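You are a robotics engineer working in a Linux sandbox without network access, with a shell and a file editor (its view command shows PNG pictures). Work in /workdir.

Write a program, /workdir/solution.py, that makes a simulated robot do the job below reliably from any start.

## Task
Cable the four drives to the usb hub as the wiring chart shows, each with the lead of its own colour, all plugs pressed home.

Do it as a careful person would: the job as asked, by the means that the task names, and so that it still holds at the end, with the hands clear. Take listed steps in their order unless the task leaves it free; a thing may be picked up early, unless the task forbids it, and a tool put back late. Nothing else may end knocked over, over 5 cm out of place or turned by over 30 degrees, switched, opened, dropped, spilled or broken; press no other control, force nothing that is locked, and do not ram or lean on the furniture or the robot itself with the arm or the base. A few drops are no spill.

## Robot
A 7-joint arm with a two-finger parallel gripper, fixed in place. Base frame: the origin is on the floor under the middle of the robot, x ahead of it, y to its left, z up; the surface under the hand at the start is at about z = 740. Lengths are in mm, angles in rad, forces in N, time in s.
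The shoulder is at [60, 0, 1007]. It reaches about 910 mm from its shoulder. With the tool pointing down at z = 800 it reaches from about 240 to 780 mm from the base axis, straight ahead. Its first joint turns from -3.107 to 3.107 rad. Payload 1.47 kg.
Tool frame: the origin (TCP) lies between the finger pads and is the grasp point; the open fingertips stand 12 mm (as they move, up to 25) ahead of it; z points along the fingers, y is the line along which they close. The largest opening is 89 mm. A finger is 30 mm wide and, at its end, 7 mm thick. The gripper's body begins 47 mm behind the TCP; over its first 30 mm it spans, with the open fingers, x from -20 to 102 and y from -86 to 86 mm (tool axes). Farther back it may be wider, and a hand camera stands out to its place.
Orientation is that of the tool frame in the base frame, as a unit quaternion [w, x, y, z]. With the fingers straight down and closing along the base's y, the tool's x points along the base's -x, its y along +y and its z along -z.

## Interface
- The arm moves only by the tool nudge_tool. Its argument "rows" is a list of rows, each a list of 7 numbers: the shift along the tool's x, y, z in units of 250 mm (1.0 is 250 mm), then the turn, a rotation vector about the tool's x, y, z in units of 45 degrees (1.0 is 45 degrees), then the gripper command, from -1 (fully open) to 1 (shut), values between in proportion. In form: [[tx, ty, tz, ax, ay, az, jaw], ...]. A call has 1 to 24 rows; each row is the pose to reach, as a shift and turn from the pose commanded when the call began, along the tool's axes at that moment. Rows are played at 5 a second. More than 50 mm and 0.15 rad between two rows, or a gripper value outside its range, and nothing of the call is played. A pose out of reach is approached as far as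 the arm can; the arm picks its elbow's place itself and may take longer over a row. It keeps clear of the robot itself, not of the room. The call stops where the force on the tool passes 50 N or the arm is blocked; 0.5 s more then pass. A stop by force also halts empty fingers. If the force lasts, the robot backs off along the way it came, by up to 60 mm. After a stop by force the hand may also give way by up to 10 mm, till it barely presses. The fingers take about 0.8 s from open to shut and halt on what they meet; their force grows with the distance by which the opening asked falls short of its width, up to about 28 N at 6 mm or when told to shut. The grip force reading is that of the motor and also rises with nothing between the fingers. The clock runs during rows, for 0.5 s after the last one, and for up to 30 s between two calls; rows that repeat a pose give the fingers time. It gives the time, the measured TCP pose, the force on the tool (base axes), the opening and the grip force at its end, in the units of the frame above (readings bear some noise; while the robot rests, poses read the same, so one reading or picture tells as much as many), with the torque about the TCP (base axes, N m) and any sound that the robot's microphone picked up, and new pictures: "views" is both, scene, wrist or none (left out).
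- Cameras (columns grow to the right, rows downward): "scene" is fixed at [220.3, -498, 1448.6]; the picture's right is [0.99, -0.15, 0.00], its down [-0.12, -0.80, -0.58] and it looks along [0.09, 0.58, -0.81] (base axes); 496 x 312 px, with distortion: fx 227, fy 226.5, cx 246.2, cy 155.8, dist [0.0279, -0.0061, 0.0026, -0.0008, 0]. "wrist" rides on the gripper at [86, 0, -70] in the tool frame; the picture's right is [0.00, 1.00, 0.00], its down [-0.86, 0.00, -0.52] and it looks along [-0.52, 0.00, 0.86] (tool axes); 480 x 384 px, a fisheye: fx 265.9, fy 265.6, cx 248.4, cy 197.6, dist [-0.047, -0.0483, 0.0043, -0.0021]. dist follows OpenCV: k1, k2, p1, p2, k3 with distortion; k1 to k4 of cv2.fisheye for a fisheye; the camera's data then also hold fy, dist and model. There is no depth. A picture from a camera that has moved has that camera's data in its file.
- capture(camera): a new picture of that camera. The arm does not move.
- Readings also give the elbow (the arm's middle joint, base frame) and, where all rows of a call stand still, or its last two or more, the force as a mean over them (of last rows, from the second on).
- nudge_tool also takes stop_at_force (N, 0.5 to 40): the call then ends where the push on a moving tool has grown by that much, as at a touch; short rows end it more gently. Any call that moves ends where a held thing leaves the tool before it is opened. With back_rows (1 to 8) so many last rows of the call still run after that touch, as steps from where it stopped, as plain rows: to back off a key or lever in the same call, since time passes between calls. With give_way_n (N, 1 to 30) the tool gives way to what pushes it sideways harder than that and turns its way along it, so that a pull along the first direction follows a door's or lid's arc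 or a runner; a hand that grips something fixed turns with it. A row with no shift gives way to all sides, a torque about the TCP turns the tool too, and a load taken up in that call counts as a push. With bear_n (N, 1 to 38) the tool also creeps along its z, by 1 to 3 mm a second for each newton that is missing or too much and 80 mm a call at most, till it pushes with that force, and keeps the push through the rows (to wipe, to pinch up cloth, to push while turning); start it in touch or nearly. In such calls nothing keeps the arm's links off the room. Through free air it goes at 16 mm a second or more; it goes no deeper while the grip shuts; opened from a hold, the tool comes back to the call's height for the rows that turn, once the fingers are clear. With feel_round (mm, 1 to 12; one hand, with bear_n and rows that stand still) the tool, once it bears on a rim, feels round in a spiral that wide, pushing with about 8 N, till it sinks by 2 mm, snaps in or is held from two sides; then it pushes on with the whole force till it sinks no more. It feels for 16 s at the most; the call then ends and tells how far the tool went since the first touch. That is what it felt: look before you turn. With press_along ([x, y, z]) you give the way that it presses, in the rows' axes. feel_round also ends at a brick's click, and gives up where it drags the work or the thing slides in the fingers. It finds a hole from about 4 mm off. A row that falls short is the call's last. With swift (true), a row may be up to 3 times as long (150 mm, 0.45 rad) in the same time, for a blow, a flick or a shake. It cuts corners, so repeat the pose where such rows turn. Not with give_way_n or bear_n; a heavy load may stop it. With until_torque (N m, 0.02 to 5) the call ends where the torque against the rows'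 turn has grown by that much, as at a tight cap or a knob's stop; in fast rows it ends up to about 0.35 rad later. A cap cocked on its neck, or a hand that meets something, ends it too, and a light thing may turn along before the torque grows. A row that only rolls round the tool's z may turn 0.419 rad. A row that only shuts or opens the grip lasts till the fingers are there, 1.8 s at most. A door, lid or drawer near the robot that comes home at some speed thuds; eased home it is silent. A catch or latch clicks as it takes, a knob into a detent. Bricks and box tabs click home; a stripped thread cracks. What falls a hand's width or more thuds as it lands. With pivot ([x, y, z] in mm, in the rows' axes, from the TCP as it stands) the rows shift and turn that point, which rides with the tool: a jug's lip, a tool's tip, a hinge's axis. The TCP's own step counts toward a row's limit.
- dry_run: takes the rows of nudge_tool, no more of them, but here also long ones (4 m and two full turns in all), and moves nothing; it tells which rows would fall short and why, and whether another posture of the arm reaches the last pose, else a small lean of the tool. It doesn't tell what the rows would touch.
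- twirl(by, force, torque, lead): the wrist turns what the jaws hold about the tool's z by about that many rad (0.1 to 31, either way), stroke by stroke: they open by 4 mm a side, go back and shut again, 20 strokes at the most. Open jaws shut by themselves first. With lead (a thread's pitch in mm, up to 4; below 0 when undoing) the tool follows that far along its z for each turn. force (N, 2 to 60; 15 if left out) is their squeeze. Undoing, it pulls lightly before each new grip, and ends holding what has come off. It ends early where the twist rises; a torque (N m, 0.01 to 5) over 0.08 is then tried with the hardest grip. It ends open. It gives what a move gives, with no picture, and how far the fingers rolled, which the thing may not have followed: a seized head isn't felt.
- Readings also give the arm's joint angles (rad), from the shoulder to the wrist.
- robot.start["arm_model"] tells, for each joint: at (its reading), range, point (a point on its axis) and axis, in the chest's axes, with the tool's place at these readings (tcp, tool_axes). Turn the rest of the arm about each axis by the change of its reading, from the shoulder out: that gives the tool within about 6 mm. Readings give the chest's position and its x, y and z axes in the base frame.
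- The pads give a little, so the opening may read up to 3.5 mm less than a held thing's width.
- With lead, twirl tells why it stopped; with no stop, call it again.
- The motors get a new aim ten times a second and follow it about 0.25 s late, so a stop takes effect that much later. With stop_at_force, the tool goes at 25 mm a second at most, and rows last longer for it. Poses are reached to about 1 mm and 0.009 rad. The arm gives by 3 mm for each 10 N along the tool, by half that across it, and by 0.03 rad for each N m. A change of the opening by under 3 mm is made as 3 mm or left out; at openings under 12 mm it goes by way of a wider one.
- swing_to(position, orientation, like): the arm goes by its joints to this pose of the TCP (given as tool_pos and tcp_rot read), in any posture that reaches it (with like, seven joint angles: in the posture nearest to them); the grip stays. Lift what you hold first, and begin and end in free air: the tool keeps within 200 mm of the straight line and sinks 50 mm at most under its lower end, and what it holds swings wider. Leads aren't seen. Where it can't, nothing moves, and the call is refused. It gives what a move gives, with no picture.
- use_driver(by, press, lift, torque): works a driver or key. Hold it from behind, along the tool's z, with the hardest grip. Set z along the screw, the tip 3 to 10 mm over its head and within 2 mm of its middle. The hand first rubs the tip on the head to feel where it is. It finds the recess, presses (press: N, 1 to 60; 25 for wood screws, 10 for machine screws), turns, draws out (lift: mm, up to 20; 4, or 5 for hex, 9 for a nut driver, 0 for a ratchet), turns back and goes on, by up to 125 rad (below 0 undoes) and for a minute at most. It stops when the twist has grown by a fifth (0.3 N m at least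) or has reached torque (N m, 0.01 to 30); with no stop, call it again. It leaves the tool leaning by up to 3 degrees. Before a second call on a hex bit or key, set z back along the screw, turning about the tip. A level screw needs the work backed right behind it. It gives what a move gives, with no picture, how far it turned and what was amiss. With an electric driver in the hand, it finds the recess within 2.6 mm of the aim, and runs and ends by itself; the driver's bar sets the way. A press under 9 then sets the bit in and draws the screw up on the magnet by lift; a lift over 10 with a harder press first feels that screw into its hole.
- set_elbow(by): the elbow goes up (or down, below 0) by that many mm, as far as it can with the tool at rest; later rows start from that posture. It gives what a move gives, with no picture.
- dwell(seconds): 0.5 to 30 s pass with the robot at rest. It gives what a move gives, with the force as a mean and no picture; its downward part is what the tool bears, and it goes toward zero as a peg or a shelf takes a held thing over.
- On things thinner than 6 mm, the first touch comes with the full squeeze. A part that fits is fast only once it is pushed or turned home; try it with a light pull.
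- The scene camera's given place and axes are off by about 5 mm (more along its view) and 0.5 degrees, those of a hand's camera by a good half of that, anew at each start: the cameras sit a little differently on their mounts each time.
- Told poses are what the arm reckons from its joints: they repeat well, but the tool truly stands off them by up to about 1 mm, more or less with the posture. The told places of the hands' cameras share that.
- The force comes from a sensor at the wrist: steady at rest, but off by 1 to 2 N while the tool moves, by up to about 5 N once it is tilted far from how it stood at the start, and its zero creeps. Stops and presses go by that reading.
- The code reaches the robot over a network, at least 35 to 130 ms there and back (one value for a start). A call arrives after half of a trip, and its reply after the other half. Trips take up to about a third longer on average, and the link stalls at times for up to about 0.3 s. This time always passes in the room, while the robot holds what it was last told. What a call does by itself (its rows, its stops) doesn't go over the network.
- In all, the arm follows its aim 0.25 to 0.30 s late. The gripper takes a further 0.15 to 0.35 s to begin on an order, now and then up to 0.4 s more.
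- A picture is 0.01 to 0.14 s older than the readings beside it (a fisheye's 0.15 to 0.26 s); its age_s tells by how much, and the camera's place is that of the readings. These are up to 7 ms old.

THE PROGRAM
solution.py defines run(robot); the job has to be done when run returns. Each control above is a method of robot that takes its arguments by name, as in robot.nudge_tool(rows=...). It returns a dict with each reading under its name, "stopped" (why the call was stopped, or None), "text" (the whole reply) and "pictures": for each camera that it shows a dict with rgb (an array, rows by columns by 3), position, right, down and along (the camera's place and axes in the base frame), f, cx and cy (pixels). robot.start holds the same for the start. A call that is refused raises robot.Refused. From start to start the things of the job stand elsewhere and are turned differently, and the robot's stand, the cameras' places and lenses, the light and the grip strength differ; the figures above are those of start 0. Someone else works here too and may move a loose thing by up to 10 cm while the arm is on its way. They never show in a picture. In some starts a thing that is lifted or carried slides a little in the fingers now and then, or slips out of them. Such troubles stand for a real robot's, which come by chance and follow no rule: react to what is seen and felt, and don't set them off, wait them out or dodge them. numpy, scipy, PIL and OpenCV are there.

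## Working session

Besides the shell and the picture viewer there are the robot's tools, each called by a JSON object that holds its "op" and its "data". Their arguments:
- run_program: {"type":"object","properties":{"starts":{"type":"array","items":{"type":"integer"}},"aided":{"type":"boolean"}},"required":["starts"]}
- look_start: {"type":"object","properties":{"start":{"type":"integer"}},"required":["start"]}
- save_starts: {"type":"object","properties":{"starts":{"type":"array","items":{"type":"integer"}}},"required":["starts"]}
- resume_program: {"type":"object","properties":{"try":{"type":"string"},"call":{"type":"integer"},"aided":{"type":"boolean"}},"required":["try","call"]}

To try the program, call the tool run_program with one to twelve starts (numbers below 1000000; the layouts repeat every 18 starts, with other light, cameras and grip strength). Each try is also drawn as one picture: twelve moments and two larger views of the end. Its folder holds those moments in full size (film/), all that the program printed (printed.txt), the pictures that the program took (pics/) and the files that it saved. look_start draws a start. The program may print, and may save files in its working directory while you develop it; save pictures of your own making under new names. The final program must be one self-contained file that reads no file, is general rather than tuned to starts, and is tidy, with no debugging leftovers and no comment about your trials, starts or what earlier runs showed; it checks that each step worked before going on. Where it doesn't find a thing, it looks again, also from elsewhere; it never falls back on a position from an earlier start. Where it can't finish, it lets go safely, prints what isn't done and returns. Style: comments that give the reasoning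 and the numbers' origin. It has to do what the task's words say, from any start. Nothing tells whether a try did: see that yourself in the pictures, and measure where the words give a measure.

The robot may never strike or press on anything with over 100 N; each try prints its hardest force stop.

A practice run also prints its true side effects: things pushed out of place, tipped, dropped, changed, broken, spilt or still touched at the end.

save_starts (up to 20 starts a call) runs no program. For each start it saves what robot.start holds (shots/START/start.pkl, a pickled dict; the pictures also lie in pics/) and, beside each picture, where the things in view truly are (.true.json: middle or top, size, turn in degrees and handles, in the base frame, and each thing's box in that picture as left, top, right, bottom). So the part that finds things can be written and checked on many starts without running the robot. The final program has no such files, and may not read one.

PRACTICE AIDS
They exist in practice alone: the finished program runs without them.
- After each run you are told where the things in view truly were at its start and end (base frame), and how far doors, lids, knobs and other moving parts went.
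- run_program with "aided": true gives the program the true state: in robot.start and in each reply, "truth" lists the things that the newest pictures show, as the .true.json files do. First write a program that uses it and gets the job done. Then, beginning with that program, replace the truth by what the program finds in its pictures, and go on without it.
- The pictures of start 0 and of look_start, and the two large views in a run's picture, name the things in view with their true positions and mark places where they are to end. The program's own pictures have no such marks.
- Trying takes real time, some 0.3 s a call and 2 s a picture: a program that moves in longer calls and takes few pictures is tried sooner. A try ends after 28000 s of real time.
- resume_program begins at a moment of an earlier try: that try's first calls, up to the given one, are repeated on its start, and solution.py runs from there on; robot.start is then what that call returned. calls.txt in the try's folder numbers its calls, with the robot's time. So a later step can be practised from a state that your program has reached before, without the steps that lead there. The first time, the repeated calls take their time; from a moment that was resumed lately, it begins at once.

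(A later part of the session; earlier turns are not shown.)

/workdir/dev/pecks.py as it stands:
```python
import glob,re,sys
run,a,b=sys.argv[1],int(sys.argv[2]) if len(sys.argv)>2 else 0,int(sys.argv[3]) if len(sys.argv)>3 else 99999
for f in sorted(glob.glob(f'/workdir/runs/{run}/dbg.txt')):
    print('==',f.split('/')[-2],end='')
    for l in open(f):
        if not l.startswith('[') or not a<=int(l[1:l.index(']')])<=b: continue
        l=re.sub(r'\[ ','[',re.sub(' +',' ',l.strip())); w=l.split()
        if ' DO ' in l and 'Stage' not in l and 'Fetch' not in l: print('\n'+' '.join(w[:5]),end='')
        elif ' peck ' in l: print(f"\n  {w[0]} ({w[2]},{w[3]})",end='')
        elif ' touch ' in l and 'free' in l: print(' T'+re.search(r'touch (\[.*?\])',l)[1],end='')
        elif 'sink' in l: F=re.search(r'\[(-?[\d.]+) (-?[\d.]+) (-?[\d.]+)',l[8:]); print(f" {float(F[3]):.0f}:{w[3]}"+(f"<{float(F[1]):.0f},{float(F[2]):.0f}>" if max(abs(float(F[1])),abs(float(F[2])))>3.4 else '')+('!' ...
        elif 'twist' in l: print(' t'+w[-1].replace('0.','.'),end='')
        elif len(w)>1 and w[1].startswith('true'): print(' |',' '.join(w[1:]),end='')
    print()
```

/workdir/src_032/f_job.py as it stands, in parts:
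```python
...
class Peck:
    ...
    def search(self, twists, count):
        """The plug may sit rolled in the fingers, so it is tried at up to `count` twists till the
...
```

```bash
cd /workdir && python3 dev/pecks.py '0[23][0-9]_*' > /tmp/p.txt; python3 - <<'E'
import re,numpy as np,collections
ok=[];bad=[];run='';hold=collections.defaultdict(lambda:[0,0,0]);tw=collections.Counter();pk=collections.Counter();pkn=collections.Counter()
for l in open('/tmp/p.txt'):
    if l.startswith('=='): run=l.split()[1]; continue
    if run<'027': continue
    if ' DO ' in l: h=l.split()[-1]; first=True; continue
    m=re.search(r'T\[(\S+) +(\S+) +([-\d.]+)',l)
    if not m: continue
    T=float(m[3]); s=[float(x) for x in re.findall(r' -?\d+:(-?[\d.]+)',l)]; where=l.split()[1]
    if first: hold[h][0]+=1; hold[h][1]+='!' in l
    hold[h][2]+='!' in l; first=False; pkn[where]+=1
    if '!' in l:
        ok.append((T,max([0]+s[:-1])-min(T,0),s[-1]-min(T,0))); pk[where]+=1; t=re.findall(r' t(-?[\d.]+)',l); tw[abs(float(t[-1])) if t else 0]+=1
    else: bad.append((T,max(s+[0])-min(T,0)))
ok=np.array(ok);bad=np.array(bad)
print(len(ok),np.sort(ok[:,0])[:8],np.sort(ok[:,1])[-12:],np.sort(ok[:,2])[[0,1,2,3,-4,-3,-2,-1]])
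print(np.sort(bad[:,0]).round(1)[:40]);print(np.sort(bad[:,1]).round(1)[-50:]);print(tw,pk,pkn);print(sorted(hold.items(),key=lambda e:-e[1][0]))
E
```

```text
338 [-2.8 -2.7 -2.6 -2.5 -2.5 -2.5 -2.4 -2.4] [ 7.8  7.9  8.2  8.3  8.5  8.6  9.   9.   9.1  9.5  9.7 11.2] [ 7.3  7.4  7.4  7.4 13.2 13.3 13.7 14.9]
[-11.  -10.8 -10.2 -10.2 -10.   -9.8  -9.8  -9.8  -9.7  -9.6  -9.5  -9.5
  -9.5  -7.7  -5.7  -5.1  -4.5  -4.4  -3.7  -3.6  -3.4  -3.3  -3.3  -3.2
  -2.9  -2.9  -2.9  -2.9  -2.8  -2.7  -2.6  -2.6  -2.6  -2.6  -2.6  -2.5
  -2.5  -2.4  -2.4  -2.3]
[ 3.9  3.9  4.   4.3  4.4  4.5  4.5  4.6  4.7  4.7  4.8  4.8  5.   5.2
  5.2  5.5  5.6  5.7  5.9  6.   6.3  6.3  6.7  7.3  8.5  8.6 10.2 12.8
 13.7 14.7 15.5 15.9 16.8 18.1 18.9 19.3 23.3 23.7 23.8 24.7 25.  25.
 25.3 25.5 25.7 25.7 25.9 26.3 27.1 27.5]
Counter({0: 227, 0.12: 66, 0.36: 22, 0.24: 21, 0.48: 2}) Counter({'(0,0)': 323, '(2.2,0)': 10, '(-2.2,0)': 2, '(0,2)': 2, '(0,-2)': 1}) Counter({'(0,0)': 373, '(2.2,0)': 36, '(-2.2,0)': 26, '(0,-2)': 23, '(0,2)': 21})
[('N58/4a0', [101, 92, 96]), ('N45/4a0', [72, 59, 64]), ('N52/4a0', [65, 59, 62]), ('N30/18a0', [33, 32, 32]), ('N38/20a0', [18, 18, 18]), ('N45/21a0', [11, 10, 11]), ('N15/12a0', [11, 11, 11]), ('N0/4a0', [10, 8, 8]), ('N22/15a0', [6, 5, 5]), ('N58/4a3', [5, 4, 4]), ('N58/8a0', [5, 5, 5]), ('N48/8a0', [4, 3, 3]), ('N68/8a0', [4, 3, 3]), ('B15/4a0', [3, 2, 2]), ('B40/4a0', [3, 1, 1]), ('N22/15a3', [2, 2, 2]), ('N38/20a3', [2, 1, 2]), ('N30/18a3', [2, 2, 2]), ('N58/8a3', [1, 0, 0]), ('N60/24a0', [1, 1, 1]), ('N15/12b0', [1, 1, 1]), ('N68/8a2', [1, 1, 1]), ('N15/12b3', [1, 1, 1]), ('B50/7a3', [1, 1, 1]), ('N68/8a1', [1, 1, 1]), ('N68/8a3', [1, 0, 1]), ('N60/24a2', [1, 0, 0])]
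```

```bash
cd /workdir && wc -l src/*.py && cat src/f_job.py
```

```text
   173 src/a_head.py
   221 src/b_view.py
   440 src/c_bench.py
   212 src/d_arm.py
   435 src/e_plan.py
   521 src/f_job.py
  2002 total
# ---------------------------------------------------------------- the job

# Outlooks round the bench: the camera's place in site axes, the tool's heading and its lean.
SURVEY = [((-220, 0, 300), 90, 30), ((-160, 190, 300), 90, 15), ((0, 150, 380), 90, 15),
          ((160, 190, 300), 90, 15), ((220, 0, 300), 90, 30), ((0, -20, 380), 90, 30)]
# Where the tip is tried, in mm along and across the row, and at how many twists. A port's mouth
# catches it from 1.5 mm off.
PECKS = ((0, 0, 9), (2.2, 0, 7), (-2.2, 0, 7), (0, -2, 5), (0, 2, 5))
PRESSES = ((22, 0), (32, 1.6), (42, 3.3))           # N, and how far the tip must have sunk before; ports take 11 to 39 N
MOST_STEPS = 40                                     # about ten are needed when all goes well


class Peck:
    """One try at a port, on whose mouth the plug's tip should stand with the hand at `aim`."""

    def __init__(self, arm, port, aim):
        self.arm, self.port, self.aim = arm, port, aim
        self.twist = 0.0
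        self.depths = {}                            # for each twist, how far a light push sank the tip
        self.free = self.touched = None             # the force reading before the touch, and the hand's pose at it

    def seat(self, twists, count):
        """Gives whether the plug went home; if not, it is lifted again."""
        arm = self.arm
        arm.snapped = False
        self.touch_down()
        self.search(twists, count)
        arm.ease()
        if arm.snapped:
            return True
        if not arm.shift(UP * (self.aim.p[2] + 6 - arm.pose.p[2]), step=1.5, stop_at_force=4) or self.sunk() < 3:
            return False
        # It withstands a light pull, so it is in the port. Unheard, it is home if it is all the way in.
        home = self.press(PRESSES[-1][0]) and self.sunk() > SHELL - 1
        arm.ease()
        return arm.snapped or home

    def touch_down(self):
        arm, aim = self.arm, self.aim
        arm.reach(Pose([*aim.p[:2], max(aim.p[2] + SKIM, arm.pose.p[2])], aim.R))
        self.free = arm.force
        arm.touch(aim.p - UP * 10 - arm.pose.p)
        DBG('    touch', (arm.pose.p - aim.p) @ self.port.R, 'free', self.free)
        self.touched = Pose([*arm.pose.p[:2], min(arm.pose.p[2], aim.p[2])], aim.R)    # any higher, it was a cable

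    def sunk(self):
        return self.touched.p[2] - self.arm.pose.p[2]

    def blocked(self):
        """Whether the tip stays so high that a cable must lie under it."""
        return len(self.depths) > 2 and max(self.depths.values()) < -1.2

    def twisted(self):
        return self.touched.turned(UP * self.twist, self.port.p)

    def press(self, force):
        straight = self.arm.push(force, self.free, self.twisted().p)
        DBG('    ', force, 'sink', round(self.sunk(), 1), (self.arm.force - self.free) @ self.port.R, self.arm.gap, self.arm.snapped)
        return straight

    def search(self, twists, count):
        """The plug may sit rolled in the fingers, so it is tried at up to `count` twists till the
        mouth catches it, and then at those round the twist that let it sink deepest."""
        arm, depths = self.arm, self.depths
        while self.press(12) and not arm.snapped:
            depths[self.twist] = self.sunk()
            deepest, rim = max(depths, key=depths.get), np.clip(min(depths.values()), -0.8, 0.3)
            if self.sunk() > max(rim + 0.6, depths[deepest] - 0.5):
                for force, depth in PRESSES:
                    if arm.snapped or self.sunk() < rim + depth or not self.press(force):
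                        break
            caught = depths[deepest] > rim + 1.1    # a tip on the rim does not sink so far
            middle = deepest if caught else 0.0
            left = [twist for twist in twists if twist not in depths
                    and (abs(twist - middle) < 2.5 * TWIST if caught else len(depths) < count)]
            if arm.snapped or not left or self.blocked():
                return
            below = -UP * (self.sunk() + 2)         # twisted under more than a light push, the tip walks off
            arm.move(self.twisted().shifted(below), step=8)
            self.twist = min(left, key=lambda twist: abs(twist - middle) + 0.1 * abs(twist) + 0.01 * abs(twist - self.twist))
            DBG('    twist', round(self.twist, 2))
            arm.move(self.twisted().shifted(below))


class Job:
    def __init__(self, robot):
        self.robot, self.arm, self.kinematics = robot, Arm(robot), Kinematics(robot.start)
        self.mount = np.zeros(6)
        self.bench = self.planner = None
        self.brushed = np.zeros(3)                  # where the hand last was close to a raised cable
        self.tried = [collections.Counter() for _ in COLOURS]       # so that what has not helped is not chosen again and again

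    # -- moving and looking

    def here(self):
        return Stand(self.arm.pose, self.arm.joints)

    def most_pull(self, lead):
        """How hard the hand may pull with the lead of that colour in it. A lead that is in the hub
        drags it along from 5 N on; more than that is only risked once gentler tries have failed."""
        return min(4 + 0.5 * self.tried[lead]["any"], MOST_PULL) if (lead, "hub") in self.bench.seated else MOST_PULL

    def swing(self, stand, lead=None):
        """Go straight to a stand. With a lead in the hand, or where one may have caught on it, go
        slowly and by feel: nothing must be dragged, and a hanging plug must not be set swinging."""
        arm, planner, most_pull = self.arm, self.planner, self.most_pull(lead)

        def wary(goal):
            return lead is not None or np.linalg.norm(arm.pose.p - self.brushed) < 120 or planner.brushes(self.here(), goal, arm.gap)

        for station in self.kinematics.stations(self.here(), stand, 0.8 if wary(stand) else np.inf):
            before, pull = arm.pose, arm.pull
            if planner.brushes(self.here(), station, arm.gap):
                self.brushed = before.p
            stopped = arm.creep_to(station, most_pull) if wary(station) else arm.swing_to(station)
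            if stopped or arm.pull > max(most_pull, pull + 1):
                DBG('  PULL', arm.force, stopped, self.bench.site.local(arm.pose.p))
                arm.move(before, stop_at_force=10)
                raise Trouble(f"a move ended early ({stopped or 'something held the hand back'})")
            if np.linalg.norm(arm.pose.p - station.pose.p) > 25:
                raise Trouble("a pose was not reached")

    def travel(self, stand, lead=None, **carrying):
        for halt in self.planner.route(self.here(), stand, self.arm.gap, **carrying):
            self.swing(halt, lead)

    def picture(self):
        view = View(self.robot.capture(camera="wrist")["pictures"]["wrist"], self.mount)
        if self.bench and self.bench.chart:
            self.bench.shade(view, self.arm.pose, self.arm.gap)
        return view

    def look(self, place, heading, lean):
        """A picture from about `place` (site axes), with the tool's heading and lean in degrees."""
        site = self.bench.site
        ahead = heading_of(site.x) + np.radians(heading)
        eye, wanted = site.at(place), leaning(ahead, lean)
        sight = leaning(ahead, lean - 25)[:, 2]     # about the picture's middle; it keeps pointing at the same spot
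        changes = list(itertools.product((0, -50, 50), (0, -50, -100, 50, 100), (0, 50), (0, -35, 35)))
        poses = []
        for *shift, turned in changes:
            R = turn(np.cross(site.R @ shift, sight) / place[2]) @ turn(sight * np.radians(turned)) @ wanted
            poses.append(Pose(eye + site.R @ shift - R @ CAMERA_AT, R))
        return self.look_from(self.planner.pick(poses, FULL_GAP, 0.01 * np.abs(changes).sum(axis=1)))

    def look_from(self, stand):
        self.travel(stand)
        if self.arm.gap < FULL_GAP - 5:
            self.arm.grip(FULL_GAP)                 # open fingers hide least
        self.arm.tare()
        return self.picture()

    def look_round(self, outlooks):
        """Pictures from those of the outlooks that can be reached."""
        views = []
        for outlook in outlooks:
            try:
                views.append(self.look(*outlook))
            except Trouble as trouble:
                DBG('TROUBLE look', outlook, trouble)
                print(f"A view was left out: {trouble}.")
        if len(views) <= len(outlooks) / 2:
            raise Trouble("too few of the places to look from were reached")
        return views

    # -- getting to know the bench

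    def set_rows(self, rows):
        self.bench = Bench(rows)
        self.planner = Planner(self.kinematics, self.bench)

    def find_bench(self, aside):
        """Find the hub and the drives, calibrate the hand camera on their ports, and read the
        chart. `aside` shifts the first looks, for another try."""
        scene = View(self.robot.capture(camera="scene")["pictures"]["scene"])
        score, bank = find_bank(scene, Pose.flat([200, 0, TABLE_Z + DRIVE_SIZE[2]], 0), 650, range(-180, 0, 15))
        if score < 0.3:
            raise Trouble("the drives were not seen")
        self.set_rows({"hub": Pose(bank.at([0, -110, HUB_SIZE[2] - DRIVE_SIZE[2]]), bank.R), "bank": bank})
        overview = self.look((aside, 70, 340), 90, 20)
        _, bank = find_bank(overview, bank, 100, range(-20, 21, 4))
        _, hub = find_hub(overview, self.bench.rows["hub"], 120, range(-24, 25, 3))
        bank_score, bank = find_marks(overview, bank, PORTS, 20, range(-12, 13))
        hub_score, hub = find_marks(overview, hub, PORTS, 5, range(-3, 4))
        DBG('scores', np.round([score, bank_score, hub_score], 2).tolist())
        if min(bank_score, hub_score) < 0.35:
            raise Trouble("the ports were not seen")
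        self.set_rows({"hub": hub, "bank": bank})
        chart_views = self.look_round([((x + aside, 130, 400), 90, 55) for x in (90, 0, -90)])
        # The mount shows in views from opposite headings, from near and far, and at the picture's rim.
        views = [overview] + self.look_round([((0, 50, 270), 180, 25), ((-150, 50, 210), 180, -20),
                                              ((150, 50, 210), 0, -20), ((0, 50, 270), 0, 25)])
        rise = self.feel_hub_top() - hub.p[2]
        views.append(self.picture())
        round_views = self.look_round(SURVEY)
        self.mount, rows, miss = calibrate(views + round_views, {name: row.shifted(UP * rise) for name, row in self.bench.rows.items()})
        DBG('calibrated', self.mount, round(miss, 2), 'rise', round(rise, 1))
        if miss > 1:
            raise Trouble("the views of the ports do not agree")
        for view in chart_views:
            view.remount(self.mount)
        self.set_rows(rows)
        self.bench.note_prints(round_views)
        self.bench.read_drives(overview)
        self.bench.chart, self.bench.port_of["hub"] = read_chart(chart_views, rows["bank"])

    def feel_hub_top(self):
        """Its height by a light touch, which is surer than the pictures' depth."""
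        hub = self.bench.rows["hub"]
        self.arm.grip(PLUG_WIDTH)
        poses = [Pose(hub.at([0, -15, FINGER_TIP + 12]), leaning(heading_of(hub.x) + turned, 0)) for turned in (1.0, 1.5, 2.0)]
        self.travel(self.planner.pick(poses, PLUG_WIDTH, [0, 0, 0]))
        if not self.arm.touch(-UP * 24):
            raise Trouble("the hub's top was not felt")
        top = self.arm.pose.p[2] - FINGER_TIP
        self.arm.shift(UP * 20)
        self.arm.grip(FULL_GAP)
        return top

    def survey(self, elsewhere):
        """Look at the whole bench from all round and note where everything is now. If the free
        end of a lead that has been begun is not seen, look again from other places."""
        bench = self.bench
        first = int(np.argmin([np.linalg.norm(bench.site.at(place) - self.arm.pose.p) for place, _, _ in SURVEY]))
        views = self.look_round([(place + elsewhere * self.planner.dice.uniform(-50, 50, 3) * [1, 1, 0], *angles)
                                 for place, *angles in SURVEY[first:] + SURVEY[:first]])
        bench.update(views, self.arm.pops)
        self.arm.pops = 0
        DBG_SURVEY(self, views)
        if not elsewhere and any(len(bench.open_ports(c)) == 1 and not bench.plugs[c] for c in range(4)):
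            self.survey(True)
            return
        for colour in range(4):
            if len(bench.open_ports(colour)) == 1 and bench.plugs[colour]:
                bench.plugs[colour] = [self.inspect(bench.plugs[colour][0], colour, views)]

    def inspect(self, plug, colour, views):
        """The pose of a plug that its arched cable may have tilted and rolled. Only low views from its
        sides show that well; they are taken through the open fingers, 50 degrees off the tool's axis."""
        middle, near = plug.at(PLUG_MIDDLE), []
        changes = list(itertools.product((0, -0.4, 0.4, -0.8, 0.8), (0, -10, -20), (0, -10, 8), (0, 40, 80)))
        for side in (1, -1):
            poses = []
            for turned, steeper, wider, farther in changes:
                heading = heading_of(plug.x) + side * np.pi / 2 + turned
                R = leaning(heading, wider - steeper - 15)
                poses.append(Pose(middle - leaning(heading, -65 - steeper)[:, 2] * (200 + farther) - R @ CAMERA_AT, R))
            try:
                near.append(self.look_from(self.planner.pick(poses, FULL_GAP, np.abs(changes) @ [1, 0.06, 0.01, 0.01], 3)))
            except Trouble as trouble:
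                DBG('TROUBLE inspect', trouble)
                print(f"A view was left out: {trouble}.")
        if not near:
            return plug
        fit = PlugFit(near + views, colour, middle)
        match = self.bench.right_way_round(near + views, colour, plug, functools.partial(self.bench.pin_down, fit))
        DBG('  inspected', len(near), round(match.overlap, 2), DBG_PLUG(match.plug, colour, 8), 'FLIPPED' * bool(match.plug.x @ plug.x < 0))
        return match.plug if match.overlap > 0.55 else plug

    # -- handling a plug

    def take(self, plug, colour, hold, stand):
        """Grip a plug about in the given hold. Gives its pose in the hand."""
        def tool():
            return self.planner.off_ground(plug @ hold.tool, hold.opening, plug)

        self.arm.grip(hold.opening)
        self.travel(self.planner.beside(stand, stand_off(stand.pose)))
        plug = self.sight_plug(plug, colour, True) if self.bench.resting(plug) else self.sight_twice(plug, colour)
        before = plug
        for distance in (28, 10):                   # nearer pictures tell more
            self.approach(stand_off(tool(), distance))
            plug = self.sight_plug(plug, colour)
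        if plug.x[2] < -0.5 or plug.x[2] < -0.1 and np.linalg.norm(plug.p - before.p) > 3:
            plug = self.sight_twice(plug, colour)   # the hand may have pushed the cable, which tilts the plug
        goal = tool()
        self.approach(goal.shifted(UP * 1.5))
        if self.planner.headroom(goal, hold.opening, plug) < 2:
            # Touching the table tells just how deep the plug will sit in the fingers.
            self.arm.touch(goal.p - UP * 6 - self.arm.aim.p)
            DBG('  touched', self.arm.pose.p - goal.p)
            rise = UP * np.clip(self.planner.headroom(self.arm.pose, hold.opening, plug), -2, 2)
            goal, plug = goal.shifted(rise), plug.shifted(rise)
        self.arm.reach(goal)
        seen = self.sight_plug(plug, colour)
        pinch = PLUG_TAIL + [NECK / 2, 0, 0] if hold.by_neck else PLUG_MIDDLE
        moved = seen.at(pinch) - plug.at(pinch)
        self.arm.reach(goal.shifted(moved))
        self.arm.grip(0)
        held = self.arm.pose.inverse() @ plug.shifted(moved)
        DBG('  gripped', self.arm.gap, DBG_HELD(self.arm.pose @ held, colour))
        self.check_grip(hold)
        self.bench.cables[colour] = np.zeros((0, 3))
        return Pose(held.p * [1, 0, 1], hold.plug.R)        # the pads centre and square it

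    def approach(self, goal):
        if self.arm.move(goal, step=5, stop_at_force=6) and np.linalg.norm(self.arm.pose.p - goal.p) > 2.5:
            raise Trouble("the hand met something")

    def sight_plug(self, plug, colour, needed=False):
        """Where the plug is now. One picture shows no depth, so its height and tilt are kept. Near
        the fingers it may be hidden; unless a sight is `needed`, it is then taken to have stayed."""
        fit = PlugFit([self.picture()], colour, plug.at(PLUG_MIDDLE))
        if not needed and not fit.shows(plug):
            DBG('  hidden')
            return plug
        return self.confirmed(fit.refine(fit.nearest(plug), np.eye(3)[:2], UP), colour)

    def sight_twice(self, plug, colour):
        """The plug's place and tilt, from rolling the hand to either side."""
        middle, views = self.arm.aim, []
        for angle in (0.35, -0.35):
            self.approach(middle @ Pose(np.zeros(3), turn(UP * angle)))
            views.append(self.picture())
        self.approach(middle)
        fit, ground = PlugFit(views, colour, plug.at(PLUG_MIDDLE)), self.bench.ground(plug.p) if self.bench.resting(plug) else None
        starts = [fit.nearest(plug.turned(angle * level(heading_of(plug.x) + np.pi / 2), plug.p)) for angle in (0, -0.35)]
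        return self.confirmed(max(fit.refine(start, np.eye(3), [start.y, start.z], ground) for start in starts), colour)

    @staticmethod
    def confirmed(match, colour):
        DBG('  close', round(match.overlap, 2), DBG_PLUG(match.plug, colour))
        if match.overlap < 0.42:                    # a bare cable scores under 0.3, a plug seen end-on about 0.5
            raise Trouble(f"the {COLOURS[colour]} plug was not where it had been seen")
        return match.plug

    def check_grip(self, hold):
        if abs(self.arm.gap - hold.width) > GRIP_PLAY:
            raise Trouble(f"the fingers are {self.arm.gap:.0f} mm apart, not {hold.width:.0f} mm as on a plug")

    def carry(self, step, halts, goal, least_gap):
        """Lift the held plug and take it by the halts to the stand `goal`."""
        arm = self.arm
        tied, anchor = bool(self.bench.fixed_end(step.colour)), self.anchor(step.plug, step.colour)
        stopped = arm.shift(unit(2 * UP - arm.pose.z) * 30, step=4, stop_at_force=6)
        if stopped:
            raise Trouble(f"the {COLOURS[step.colour]} lead was not lifted ({stopped})")
        for stand in [*halts, goal]:
            if step.away is not None:               # the lead hangs, and at last lies where it was let down
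                at_port = np.linalg.norm(stand.pose.p - step.goal.pose.p) < 50
                anchor = bend_of(self.planner.landed(step.colour, step.name, step.away)) if at_port else None
            self.travel(stand, step.colour, hold=step.hold, anchor=anchor, pull_cost=1.0 if tied else 0.1)
            if arm.gap < least_gap:
                raise Trouble(f"the {COLOURS[step.colour]} plug slipped: the fingers are {arm.gap:.0f} mm apart")
            DBG_CARRY(self, step)

    def lay_down(self, step, halts, stand):
        self.carry(step, halts, self.planner.beside(stand, stand.pose.shifted(UP * 25)), CABLE_RADIUS)
        self.arm.touch(-UP * 27, step=3)
        self.arm.shift(UP * 1.5)

    def put_back(self, step, halts):
        """Take a lead back the way it came. Failing that, lower it where it is rather than drop it."""
        arm = self.arm
        passed = np.argmin([np.linalg.norm(stand.pose.p - arm.pose.p) for stand in [step.grasp, *halts, step.goal]])
        try:
            self.lay_down(step, halts[:passed][::-1], step.grasp)
        except Trouble as trouble:
            DBG('TROUBLE put back', trouble)
            print(f"The lead was not put back: {trouble}.")
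            if arm.gap > CABLE_RADIUS:
                arm.shift(-UP * max(arm.pose.p[2] - self.bench.ground(arm.pose.p) - 80, 1), stop_at_force=4)

    def fetch(self, colour):
        """Draw a lead out to the side by its cable, for a plug that is hidden or cannot be taken."""
        pinch, top, end = self.planner.fetching(colour)
        self.arm.grip(CABLE_GAP)
        self.travel(self.planner.beside(pinch, stand_off(pinch.pose)))
        self.approach(pinch.pose.shifted(UP * 4))
        self.arm.touch(pinch.pose.p - self.arm.aim.p)
        self.arm.grip(0)
        if self.arm.gap < CABLE_RADIUS:
            raise Trouble(f"the {COLOURS[colour]} cable was missed")
        self.swing(top, colour)
        self.swing(end, colour)

    def insert(self, step, halts, held):
        """Set the held plug into its port and press it till it snaps home."""
        arm, port = self.arm, self.bench.port(step.colour, step.name)
        tool = step.goal.pose @ step.hold.plug @ held.inverse()
        entry, *spares = self.planner.entries(step.colour, tool, port)
        self.carry(step, halts, self.planner.beside(step.goal, tool.shifted(entry)), step.hold.width - GRIP_PLAY)
        self.approach(tool.shifted([*entry[:2], SKIM]))
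        twists = self.planner.twists(tool.shifted(-UP * SHELL), port)
        pecks = list(PECKS[:None if step.hold.by_neck else 3])      # each try tilts a plug that is held by its body
        while pecks:
            along, across, count = pecks[0]
            # A tip that is off along the row is so in part because the plug is tilted in the fingers.
            peck = Peck(arm, port, tool.turned(-port.y * along / 80, port.p).shifted(port.R @ [along, across, 0]))
            DBG('  peck', along, across, count, round(min(twists), 2), round(max(twists), 2))
            arm.move(peck.aim.shifted(UP * SKIM), step=4, stop_at_force=5)
            self.check_grip(step.hold)
            if peck.seat(twists, count):
                self.bench.seated.add((step.colour, step.name))
                return
            DBG_SHOT()
            if peck.blocked() and spares:           # let the cable spring up, and come down elsewhere
                entry = spares.pop(0)
                DBG('  BLOCKED', entry @ port.R)
                for shift in (UP * entry[2], entry, [*entry[:2], SKIM]):
                    self.approach(tool.shifted(shift))
            else:
                pecks.pop(0)
        raise Trouble(f"the {COLOURS[step.colour]} plug did not go home")

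    def let_go(self):
        """Open a little, back out the way the hand points, and rise over the cables. Where one of
        them holds the hand down, give it slack and slide out from under it."""
        arm = self.arm
        if arm.gap < PLUG_WIDTH + 4:
            arm.grip(PLUG_WIDTH + 6)
        height = self.bench.table + CABLE_TOP + FINGER_TIP
        if arm.pose.p[2] > height - 30:
            return
        arm.shift(-arm.pose.z * 70, step=5, stop_at_force=6)
        low, ahead = arm.pose, unit(np.cross(arm.pose.y, UP))
        for aside in (0 * UP, ahead, -ahead, low.y, -low.y):
            arm.move(low.shifted(60 * aside), step=5, stop_at_force=6)
            if not arm.shift(UP * max(height - arm.pose.p[2], 1), step=8, stop_at_force=6):
                return
            DBG('  withdrawn: held down', arm.force, self.bench.site.local(arm.pose.p))
            arm.shift(UP * (low.p[2] - arm.pose.p[2]), step=8, stop_at_force=10)

    # -- choosing what to do

    def anchor(self, plug, colour):
        """Where the lead's other end is."""
        others = [other for other in [self.bench.fixed_end(colour), *self.bench.plugs[colour]] if other and other is not plug]
        return bend_of(others[0]) if others else bend_of(plug) - plug.x * CABLE_REACH

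    def step_for(self, colour, bound):
        """The best next step for a lead. Laying a plug down elsewhere first is slow to plan, so that
        is only looked into where it might cost less than `bound` and the other steps."""
        bench, planner, tried = self.bench, self.planner, self.tried[colour]
        begun = bool(bench.fixed_end(colour))
        bias = -18 * begun + 1.5 * tried["any"]     # finish a lead before the next one lands on it
        best = Step(bias + (14 if begun else 25) + 3 * tried["fetch"], colour)
        seatings = planner.next_seatings(colour) if bench.plugs[colour] else []
        plugs = [(plug, planner.grasps(plug, colour)) for plug in bench.plugs[colour][:2 - begun]]
        for _, grasps in plugs:
            for hold, grasp in grasps.items():
                grasp.cost += 1.5 * tried[hold]
        for staged, (plug, grasps) in itertools.product((False, True), plugs):
            extra = bias + staged * (3 + 3 * begun + 2 * tried["stage"])
            if grasps and extra + cheapest(grasps.values()).cost + 2 * staged < min(bound, best.cost):
                anchor = self.anchor(plug, colour)
                step = planner.staging(colour, plug, seatings, grasps, anchor) if staged else planner.insertion(seatings, grasps, anchor)
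                DBG2('  option', COLOURS[colour], staged, bench.site.local(plug.p).round(), step and (round(step.cost + extra, 1), step.hold, step.name))
                if step and step.cost + extra < best.cost:
                    best = dataclasses.replace(step, cost=step.cost + extra, plug=plug)
        return best

    def choose(self):
        best = None
        for colour in sorted(range(4), key=lambda c: len(self.bench.open_ports(c))):
            if self.bench.open_ports(colour) and (not best or best.cost > 0):
                best = cheapest([best, self.step_for(colour, best.cost if best else np.inf)])
        return best

    def advance(self):
        step = self.choose()
        colour, tried = step.colour, self.tried[step.colour]
        tried.update(["any", step.hold, step.name or ("stage" if step.plug else "fetch")])
        if not step.plug:
            DBG('DO', COLOURS[colour], 'Fetch - fetch way 0')
            self.fetch(colour)
            return
        DBG('DO', COLOURS[colour], step.name or 'Stage', step.hold, 'direct', round(step.cost, 1), 'way', round((step.goal.pose @ step.hold.plug).z @ self.bench.site.x))
        halts = self.planner.halts(step)
        held = self.take(step.plug, colour, step.hold, step.grasp)
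        try:
            if step.name:
                self.insert(step, halts, held)
                tried.clear()
            else:
                self.planner.laid.append((colour, (step.goal.pose @ step.hold.plug).p))
                self.lay_down(step, halts, step.goal)
                tried["any"] -= 1
        except Trouble:
            if self.arm.gap > CABLE_RADIUS:         # the lead is still in the fingers
                self.put_back(step, halts)
            raise

    def get_ready(self):
        for aside in (0, -60, 60, 0):
            try:
                return self.find_bench(aside)
            except Trouble as trouble:
                DBG('TROUBLE', trouble)
                print(f"Looking again: {trouble}.")
                if self.bench:
                    self.let_go()
                self.bench = None
        return None

    def work(self):
        self.get_ready()
        if not self.bench:
            print("Not done: the hub, the drives and the chart were not found, so nothing was plugged in.")
            return
        worked = True
        for steps_left in range(MOST_STEPS, -1, -1):
            try:
                self.survey(elsewhere=not worked)
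                if len(self.bench.seated) == 8 or not steps_left:
                    break
                self.advance()
                worked = True
            except Trouble as trouble:
                DBG('TROUBLE', trouble, trouble.__context__ or '')
                DBG_SHOT()
                print(f"Trying again: {trouble}.")
                worked = False
            self.let_go()
        self.let_go()
        missing = [f"{COLOURS[colour]} lead to the {name}" for colour in range(4) for name in self.bench.open_ports(colour)]
        print(f"Not done: {', '.join(missing)}." if missing else "All eight plugs are home.")


def run(robot):
    Job(robot).work()
```

```bash
cd /workdir && cat src/a_head.py && cat src/d_arm.py
```

```text
"""Cable four drives to a USB hub as the wiring chart shows."""
import collections
import dataclasses
import functools
import itertools

import cv2
import numpy as np
from scipy.optimize import least_squares
from scipy.sparse.csgraph import minimum_spanning_tree, shortest_path
from scipy.spatial import cKDTree, distance_matrix
from scipy.spatial.transform import Rotation
from scipy.special import erf

UP = np.array([0.0, 0.0, 1.0])
COLOURS = ("red", "yellow", "green", "blue")

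# Sizes of the things (mm), measured in close pictures and by touch.
TABLE_Z = 740.0                             # as told; refined from the ports' height
HUB_SIZE = (176.0, 90.0, 48.0)
HUB_MIDDLE = 4.5                            # the hub's middle lies so far behind its ports
DRIVE_SIZE = (21.0, 112.0, 90.0)            # the height is that over the table
RACK_SIZE = (176.0, 124.0, 40.0)
BANK_MIDDLE = 32.3                          # the drives' middle lies so far behind their ports
PORT_X = np.array([-63.0, -21.0, 21.0, 63.0])   # same pitch on the hub and on the bank
DIGIT_Y, DIGIT_HEIGHT = -26.0, 14.5         # the numbers printed before the hub's ports
# White print at each port (a number, a drive's label): how far behind it, and half its field's size.
PRINT = {"hub": (DIGIT_Y, 10, 10), "bank": (54.5, 8, 27)}
SHELL, BODY, NECK = 10.0, 24.0, 10.0        # a plug's three stiff parts, from its tip
PLUG_LENGTH = SHELL + BODY + NECK
PLUG_WIDTH, PLUG_THICK, NECK_WIDTH = 16.0, 9.0, 6.0
SHELL_HALF = np.array([2.25, 6.0])          # half the shell's thickness and width
# A plug's axes start at its tip: x is the way it points, y its width, z its thickness.
PLUG_MIDDLE = np.array([-SHELL - BODY / 2, 0.0, 0.0])
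PLUG_TAIL = np.array([-PLUG_LENGTH, 0.0, 0.0])
CABLE_RADIUS = 2.0
CABLE_REACH = 215.0                         # of its 290 mm, what is left between two tight bends
# A lead with one plug in a port has dragged the other to so far off, with its tail raised by this angle.
LANDING = {"hub": (240.0, 0.3), "bank": (195.0, 0.45)}
HANG = 450.0                                # held so high, a lead hangs clear of the table and the hub
CABLE_TOP = 210.0                           # how high over the table a plugged lead can arch

# The hand, in tool axes.
FINGER_TIP, FINGER_HALF = 24.8, 15.0        # fingertips at small openings; half a finger's width
FULL_GAP = 89.0
GRASP_PLAY = 12.0                           # the fingers come down so much wider than the plug
TIP_CLEARANCE = 0.7                         # and shut so far over the table
GRIP_PLAY = 1.2                             # shut on a plug, their opening reads within this of its width
CABLE_GAP = 20.0                            # their opening for a cable, whose place is less sure
CAMERA_AT = np.array([86.0, 0.0, -70.0])
HOVER = 20.0                                # a plug is carried to so far over a port that is clear
SKIM = 3.0                                  # its tip goes sideways at this height, too low for a cable to get under it
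TWIST = 0.12                                # rad between tries at a port, which jams a plug turned by over half that
FINE = 0.5                                  # mm between samples where a place has to be exact
MOST_PULL = 7.0                             # N; bending a cable aside takes up to 5, so beyond this it is caught
GIVE = 0.7                                  # mm that the aim must go on for each N of push


class Trouble(Exception):
    """A step did not work; the text says what was seen or felt."""


# ---------------------------------------------------------------- geometry

def unit(v):
    v = np.asarray(v, float)
    return v / (np.linalg.norm(v, axis=-1, keepdims=True) + 1e-12)


def turn(rotation_vector):
    return Rotation.from_rotvec(rotation_vector).as_matrix()


def level(heading):
    return np.array([np.cos(heading), np.sin(heading), 0.0])


def heading_of(v):
    return float(np.arctan2(v[1], v[0]))


def wrap(angle):
    return (angle + np.pi) % (2 * np.pi) - np.pi


def crossing(a, b, c, d):
    """Whether the lines a-b and c-d cross, seen from above."""
    return bool(np.cross(b - a, c - a)[2] * np.cross(b - a, d - a)[2] < 0 > np.cross(d - c, a - c)[2] * np.cross(d - c, b - c)[2])


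def leaning(heading, lean):
    """Tool axes with the camera toward `heading`, the fingers `lean` degrees from down toward it."""
    ahead, a = level(heading), np.radians(lean)
    x, z = ahead * np.cos(a) + UP * np.sin(a), ahead * np.sin(a) - UP * np.cos(a)
    return np.column_stack([x, np.cross(z, x), z])


class Pose:
    """A place p and axes R (its columns x, y, z)."""

    def __init__(self, p, R):
        self.p, self.R = np.array(p, float), np.array(R, float)
        self.x, self.y, self.z = self.R.T

    @staticmethod
    def flat(p, heading):
        return Pose(p, np.column_stack([level(heading), level(heading + np.pi / 2), UP]))

    def at(self, local):
        return np.asarray(local, float) @ self.R.T + self.p

    def local(self, points):
        return (np.asarray(points, float) - self.p) @ self.R

    def shifted(self, by):
        return Pose(self.p + by, self.R)

    def turned(self, rotation_vector, about):
        R = turn(rotation_vector)
        return Pose(about + R @ (self.p - about), R @ self.R)

    def inverse(self):
        return Pose(-self.R.T @ self.p, self.R.T)

    def __matmul__(self, other):
        return Pose(self.at(other.p), self.R @ other.R)


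class Box:
    """The space from `low` to `high` in the axes of `pose`."""

    def __init__(self, low, high, pose=Pose(np.zeros(3), np.eye(3))):
        self.low, self.high, self.pose = np.array(low, float), np.array(high, float), pose

    def distance(self, points):
        """Signed: below zero inside."""
        local = self.pose.local(points)
        out = np.maximum(self.low - local, local - self.high)
        most = np.maximum(np.maximum(out[..., 0], out[..., 1]), out[..., 2])
        out = np.maximum(out, 0)
        return np.sqrt(np.einsum("...i,...i", out, out)) + np.minimum(most, 0)

    def corners(self):
        return self.pose.at(list(itertools.product(*zip(self.low, self.high))))

    def range_from(self, eye, rays, grown):
        """How far each ray goes till it meets the box, made larger by `grown` (inf: it misses)."""
        start, way = self.pose.local(eye), (rays @ self.pose.R).T + 1e-12
        a, b = (self.low - grown - start)[:, None] / way, (self.high + grown - start)[:, None] / way
        enter, leave = np.minimum(a, b).max(axis=0), np.maximum(a, b).min(axis=0)
        return np.where((enter < leave) & (enter > 0), enter, np.inf)


PLUG_BODY = Box((-SHELL - BODY, -PLUG_WIDTH / 2, -PLUG_THICK / 2), (-SHELL, PLUG_WIDTH / 2, PLUG_THICK / 2))
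PLUG_CORNERS = np.vstack([PLUG_BODY.corners(), Box((-SHELL, *-SHELL_HALF[::-1]), (0, *SHELL_HALF[::-1])).corners()])


def hand_balls(gap):
    """The hand as balls (x, y, z, radius) in tool axes; the first FINGER_BALLS are the fingers."""
    def pair(xs, y, zs, radius):
        return [(x, side * y, z, radius) for x in xs for z in zs for side in (-1, 1)]

    return np.array(pair((-11.5, -4, 4, 11.5), gap / 2 + 3.5, (21.3, 13), 3.5)
                    + pair((-9, 0, 9), gap / 2 + 6, (2, -9), 6.5)
                    + pair((-7, 7), gap / 2 + 12, (-21,), 11) + pair((-6, 6), gap / 2 + 26, (-38,), 12)   # knuckles
                    + pair((-12, 12), 46, (-55,), 8) + pair((0,), 14, (-67,), 21) + pair((0,), 40, (-67,), 21)
                    + pair((0,), 24, (-110,), 38) + [(0, 0, z, 43) for z in (-155, -200, -245)]          # wrist
                    + pair((86,), 10, (-72,), 21) + [(65, 0, -110, 16), (-48, 0, -100, 15)])             # camera, connector


FINGER_BALLS = 28


# ---------------------------------------------------------------- the arm

class Stand:
    """A pose of the hand, with the arm's posture for it, how risky it is and how far from any cable."""

    def __init__(self, pose, posture, cost=0.0, clearance=np.inf):
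        self.pose, self.posture, self.cost, self.clearance = pose, posture, cost, clearance


class Kinematics:
    """The told arm model, for many postures at once. It chooses postures and foresees the way
    between them; the robot's own, finer model then meets the poses."""

    def __init__(self, start):
        model = start["arm_model"]
        chest = Pose(start["chest position"], np.transpose(start["chest axes"]))
        self.rest, self.range = np.array(model["at"]), np.array(model["range"])
        self.points, self.axes = chest.at(model["point"]), unit(model["axis"]) @ chest.R.T
        self.tool = chest @ Pose(model["tcp"], np.transpose(model["tool_axes"]))
        self.shoulder = self.points[0]
        self.crosses = [np.cross(np.eye(3), axis) for axis in self.axes]

    def forward(self, q):
        """TCP, tool axes, joint points and joint axes for each row of joint angles."""
        R, shift = np.tile(np.eye(3), (len(q), 1, 1)), np.zeros((len(q), 3))
        points, axes = [], []
        for point, axis, cross, angle in zip(self.points, self.axes, self.crosses, (q - self.rest).T):
            points.append(R @ point + shift)
            axes.append(R @ axis)
            angle = angle[:, None, None]
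            R = R @ (np.eye(3) + np.sin(angle) * cross + (1 - np.cos(angle)) * (cross @ cross))
            shift = points[-1] - R @ point
        return R @ self.tool.p + shift, R @ self.tool.R, np.stack(points, 1), np.stack(axes, 1)

    def solve(self, p, R, q, rounds=45):
        """Damped least squares from q. The spare joint keeps the elbow up, the wrist unflipped
        and all joints off their ends. Gives the postures and whether each is good."""
        q = np.array(q, float)
        for i in range(rounds):
            now_p, now_R, points, axes = self.forward(q)
            error = np.hstack([(p - now_p) / 300, Rotation.from_matrix(R @ now_R.transpose(0, 2, 1)).as_rotvec()])
            Jt = np.concatenate([np.cross(axes, now_p[:, None] - points) / 300, axes], axis=2)
            J = Jt.transpose(0, 2, 1)
            wish = 0.8 * (np.clip(q, self.range[:, 0] + 0.45, self.range[:, 1] - 0.45) - q)
            wish = (wish - q * [0, 0, 0.12, 0, 0.08, 0, 0]) * (i < rounds - 8)
            rest = error[..., None] - J @ wish[..., None]
            step = wish + (Jt @ np.linalg.solve(J @ Jt + 2e-3 * np.eye(6), rest))[..., 0]
            q += step * np.minimum(1, 0.35 / (np.abs(step).max(axis=1, keepdims=True) + 1e-9))
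        inside = ((q > self.range[:, 0] + 0.15) & (q < self.range[:, 1] - 0.15)).all(axis=1)
        # The elbow must be neither stretched nor folded up.
        return q, inside & (np.linalg.norm(error, axis=1) < 0.005) & (q[:, 3] > 0.75) & (q[:, 3] < 2.95)

    def postures(self, poses):
        """The best posture for each pose and how awkward it is (inf where there is none)."""
        p, R = np.array([pose.p for pose in poses]), np.array([pose.R for pose in poses])
        bearing = np.arctan2(*(p - self.shoulder).T[1::-1])
        roll = wrap(bearing - np.arctan2(R[:, 0, 1], -R[:, 1, 1]))
        seeds = np.tile([0, 0.1, 0, 2.0, 0, 0.9, 0], (len(p), 1))
        seeds[:, 0], seeds[:, 6] = bearing, roll
        # With the camera toward the robot the last joint is near one end or the other: try both.
        twice = np.flatnonzero(np.abs(roll) > 2.4)
        other = seeds[twice]
        other[:, 6] -= 2 * np.pi * np.sign(other[:, 6])
        which = np.r_[np.arange(len(p)), twice]
        q, good = self.solve(p[which], R[which], np.vstack([seeds, other]))
        tight = np.abs(np.clip(q, self.range[:, 0] + 0.45, self.range[:, 1] - 0.45) - q).sum(axis=1)
        elbow = np.abs(np.clip(q[:, 3], 1.2, 2.5) - q[:, 3])
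        backward = np.maximum(-0.5 - q[:, 1], 0)    # the robot shuns an elbow far behind the shoulder
        cost = np.where(good, 0.5 * q[:, 2] ** 2 + 0.3 * q[:, 4] ** 2 + 4 * tight + 3 * elbow + 4 * backward, np.inf)
        for k, i in enumerate(twice, len(p)):
            if cost[k] < cost[i]:
                q[i], cost[i] = q[k], cost[k]
        return q[:len(p)], cost[:len(p)]

    def stations(self, start, end, stride, depth=3):
        """Stands after `start` up to `end`, so close together that going by the joints keeps the TCP
        within 12 mm of the straight line, and that no joint turns by more than `stride` at a time."""
        between, middle = (start.posture + end.posture)[None] / 2, (start.pose.p + end.pose.p) / 2
        p, R, _, _ = self.forward(between)
        if depth == 0 or np.linalg.norm((p[0] - middle) * [1, 1, 1.5]) < 12 and np.abs(end.posture - start.posture).max() < stride:
            return [end]
        q, good = self.solve(middle[None], R, between, rounds=8)
        if not good[0]:
            return [end]
        halt = Stand(Pose(middle, R[0]), q[0])
        return self.stations(start, halt, stride, depth - 1) + self.stations(halt, end, stride, depth - 1)


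class Arm:
    """The robot's controls in base-frame terms, with its newest readings. Rows count from the
    pose last commanded, `aim`, which under load lies well beyond the measured `pose`."""

    def __init__(self, robot):
        self.robot = robot
        self.jaw = -1.0
        self.snapped = False                        # a plug was heard to go home
        self.pops = 0                               # so many were heard to come out
        self.idle = collections.deque(maxlen=30)    # see tare
        self.zero = np.zeros((4, 3))
        self._read(robot.start, None)

    def _read(self, reply, aim):
        w, *xyz = reply["tcp_rot"]
        self.pose = Pose(reply["tool_pos"], Rotation.from_quat([*xyz, w]).as_matrix())
        self.joints = np.array(reply["joint angles"])
        self.sensed = np.array(reply["force"])
        fell_short = aim is None or np.linalg.norm(aim.p - self.pose.p) > 5 + 3 * GIVE * self.pull
        if aim and fell_short and not reply["stopped"]: DBG('  SHORT', aim.p - self.pose.p, self.force, reply["text"][:200].replace("\n", " "))
        self.aim = self.pose if fell_short or reply["stopped"] else aim
        self.gap = reply["finger_gap"]
        heard = str(reply.get("heard"))
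        self.snapped |= "snap" in heard or "click" in heard
        self.pops += heard.count("pop")
        return reply["stopped"]

    @property
    def force(self):
        return self.sensed - np.r_[self.pose.z, 1] @ self.zero

    @property
    def pull(self):
        return float(np.linalg.norm(self.force))

    def tare(self):
        """Note that nothing touches the hand. The force sensor's zero creeps, and it changes with the
        way the tool points, so it is fitted to the latest such readings (damped, while these are few)."""
        self.idle.append(np.r_[self.pose.z, 1, self.sensed])
        ways, sensed = np.hsplit(np.array(self.idle), [4])
        self.zero = np.linalg.solve(ways.T @ ways + 0.03 * np.eye(4), ways.T @ sensed)

    def _call(self, control, aim, **arguments):
        try:
            return self._read(control(**arguments), aim)
        except self.robot.Refused as refusal:
            raise Trouble(f"the robot refused a move: {refusal}") from None

    def follow(self, poses, **options):
        """One row for each pose; gives why the call was stopped, or None."""
        steps = [self.aim.inverse() @ pose for pose in poses]
        rows = [np.r_[step.p / 250, Rotation.from_matrix(step.R).as_rotvec() / (np.pi / 4), self.jaw].tolist()
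                for step in steps]
        return self._call(self.robot.nudge_tool, poses[-1], rows=rows, **options)

    def move(self, goal, step=20.0, **options):
        """A straight move in rows of `step` mm."""
        shift, twist = goal.p - self.aim.p, Rotation.from_matrix(goal.R @ self.aim.R.T).as_rotvec()
        count = int(np.clip(np.ceil(max(np.linalg.norm(shift) / step, np.linalg.norm(twist) / 0.11)), 1, 24))
        return self.follow([Pose(self.aim.p + share * shift, turn(share * twist) @ self.aim.R)
                            for share in np.arange(1, count + 1) / count], **options)

    def shift(self, by, step=20.0, **options):
        return self.move(self.aim.shifted(by), step, **options)

    def reach(self, goal):
        """A short move, with a correction where the joints' friction leaves the tool off the goal."""
        self.move(goal, step=8)
        for _ in range(2):
            if np.linalg.norm(self.pose.p - goal.p) > 0.5:
                self.shift(0.5 * (goal.p - self.pose.p))

    def touch(self, by, step=1.2):
        """Creep till something is felt; gives whether it was."""
        return bool(self.shift(by, step, stop_at_force=2))

    def push(self, force, free, line):
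        """Push down in steps, up to `force` over the reading `free`, till a snap is heard. The arm
        gives sideways too, which would tilt the plug, so each step steers the tool back under the
        point `line`. Across the fingers the plug cannot tilt: that way the port may guide it. Gives
        whether the push stayed straight: a plug that buckles thrusts sideways and pries the fingers open."""
        gap = self.gap
        for _ in range(14):
            load = self.force - free
            missing = force - load[2]
            if np.hypot(*load[:2]) > 4 + 0.2 * load[2] or abs(self.gap - gap) > 0.8 or (line - self.pose.p)[2] > SHELL + 4:
                return False
            if self.snapped or missing < 1.5:
                return True
            steering = 0.6 * (line - self.pose.p) + 0.2 * (load @ self.pose.y) * self.pose.y
            if self.shift([*np.clip(steering[:2], -1, 1), -min(4, GIVE * missing)], step=1.5):
                return False
        return True

    def ease(self):
        """Stop pushing."""
        self.move(self.pose, step=8)

    def swing_to(self, stand):
        """Go to a stand by the joints, or by rows where the robot finds no such way."""
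        x, y, z, w = Rotation.from_matrix(stand.pose.R).as_quat().tolist()
        try:
            return self._call(self.robot.swing_to, stand.pose, position=stand.pose.p.tolist(), orientation=[w, x, y, z],
                              like=stand.posture.tolist())
        except Trouble:
            return self.move(stand.pose)

    def creep_to(self, stand, most_pull):
        """Go to a stand by feel. Rows let the elbow wander, so it is then brought back to the planned posture."""
        for _ in range(6):                          # near full stretch a row may fall short, which ends the call
            stopped = self.move(stand.pose, stop_at_force=max(most_pull - self.pull, 3))
            passed = stopped and "force" in stopped and self.pull < 2       # a brief tug, or the sensor's own error
            if not passed and (stopped or np.linalg.norm(self.pose.p - stand.pose.p) < 10):
                break
        if not stopped and np.abs(self.joints - stand.posture)[:3].max() > 0.35:
            DBG('  elbow', self.joints, stand.posture)
            return self.swing_to(stand)
        return stopped

    def grip(self, gap):
        self.jaw = float(np.clip(1 - 2 * gap / FULL_GAP, -1, 1))
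        return self.follow([self.aim] * 2)
```

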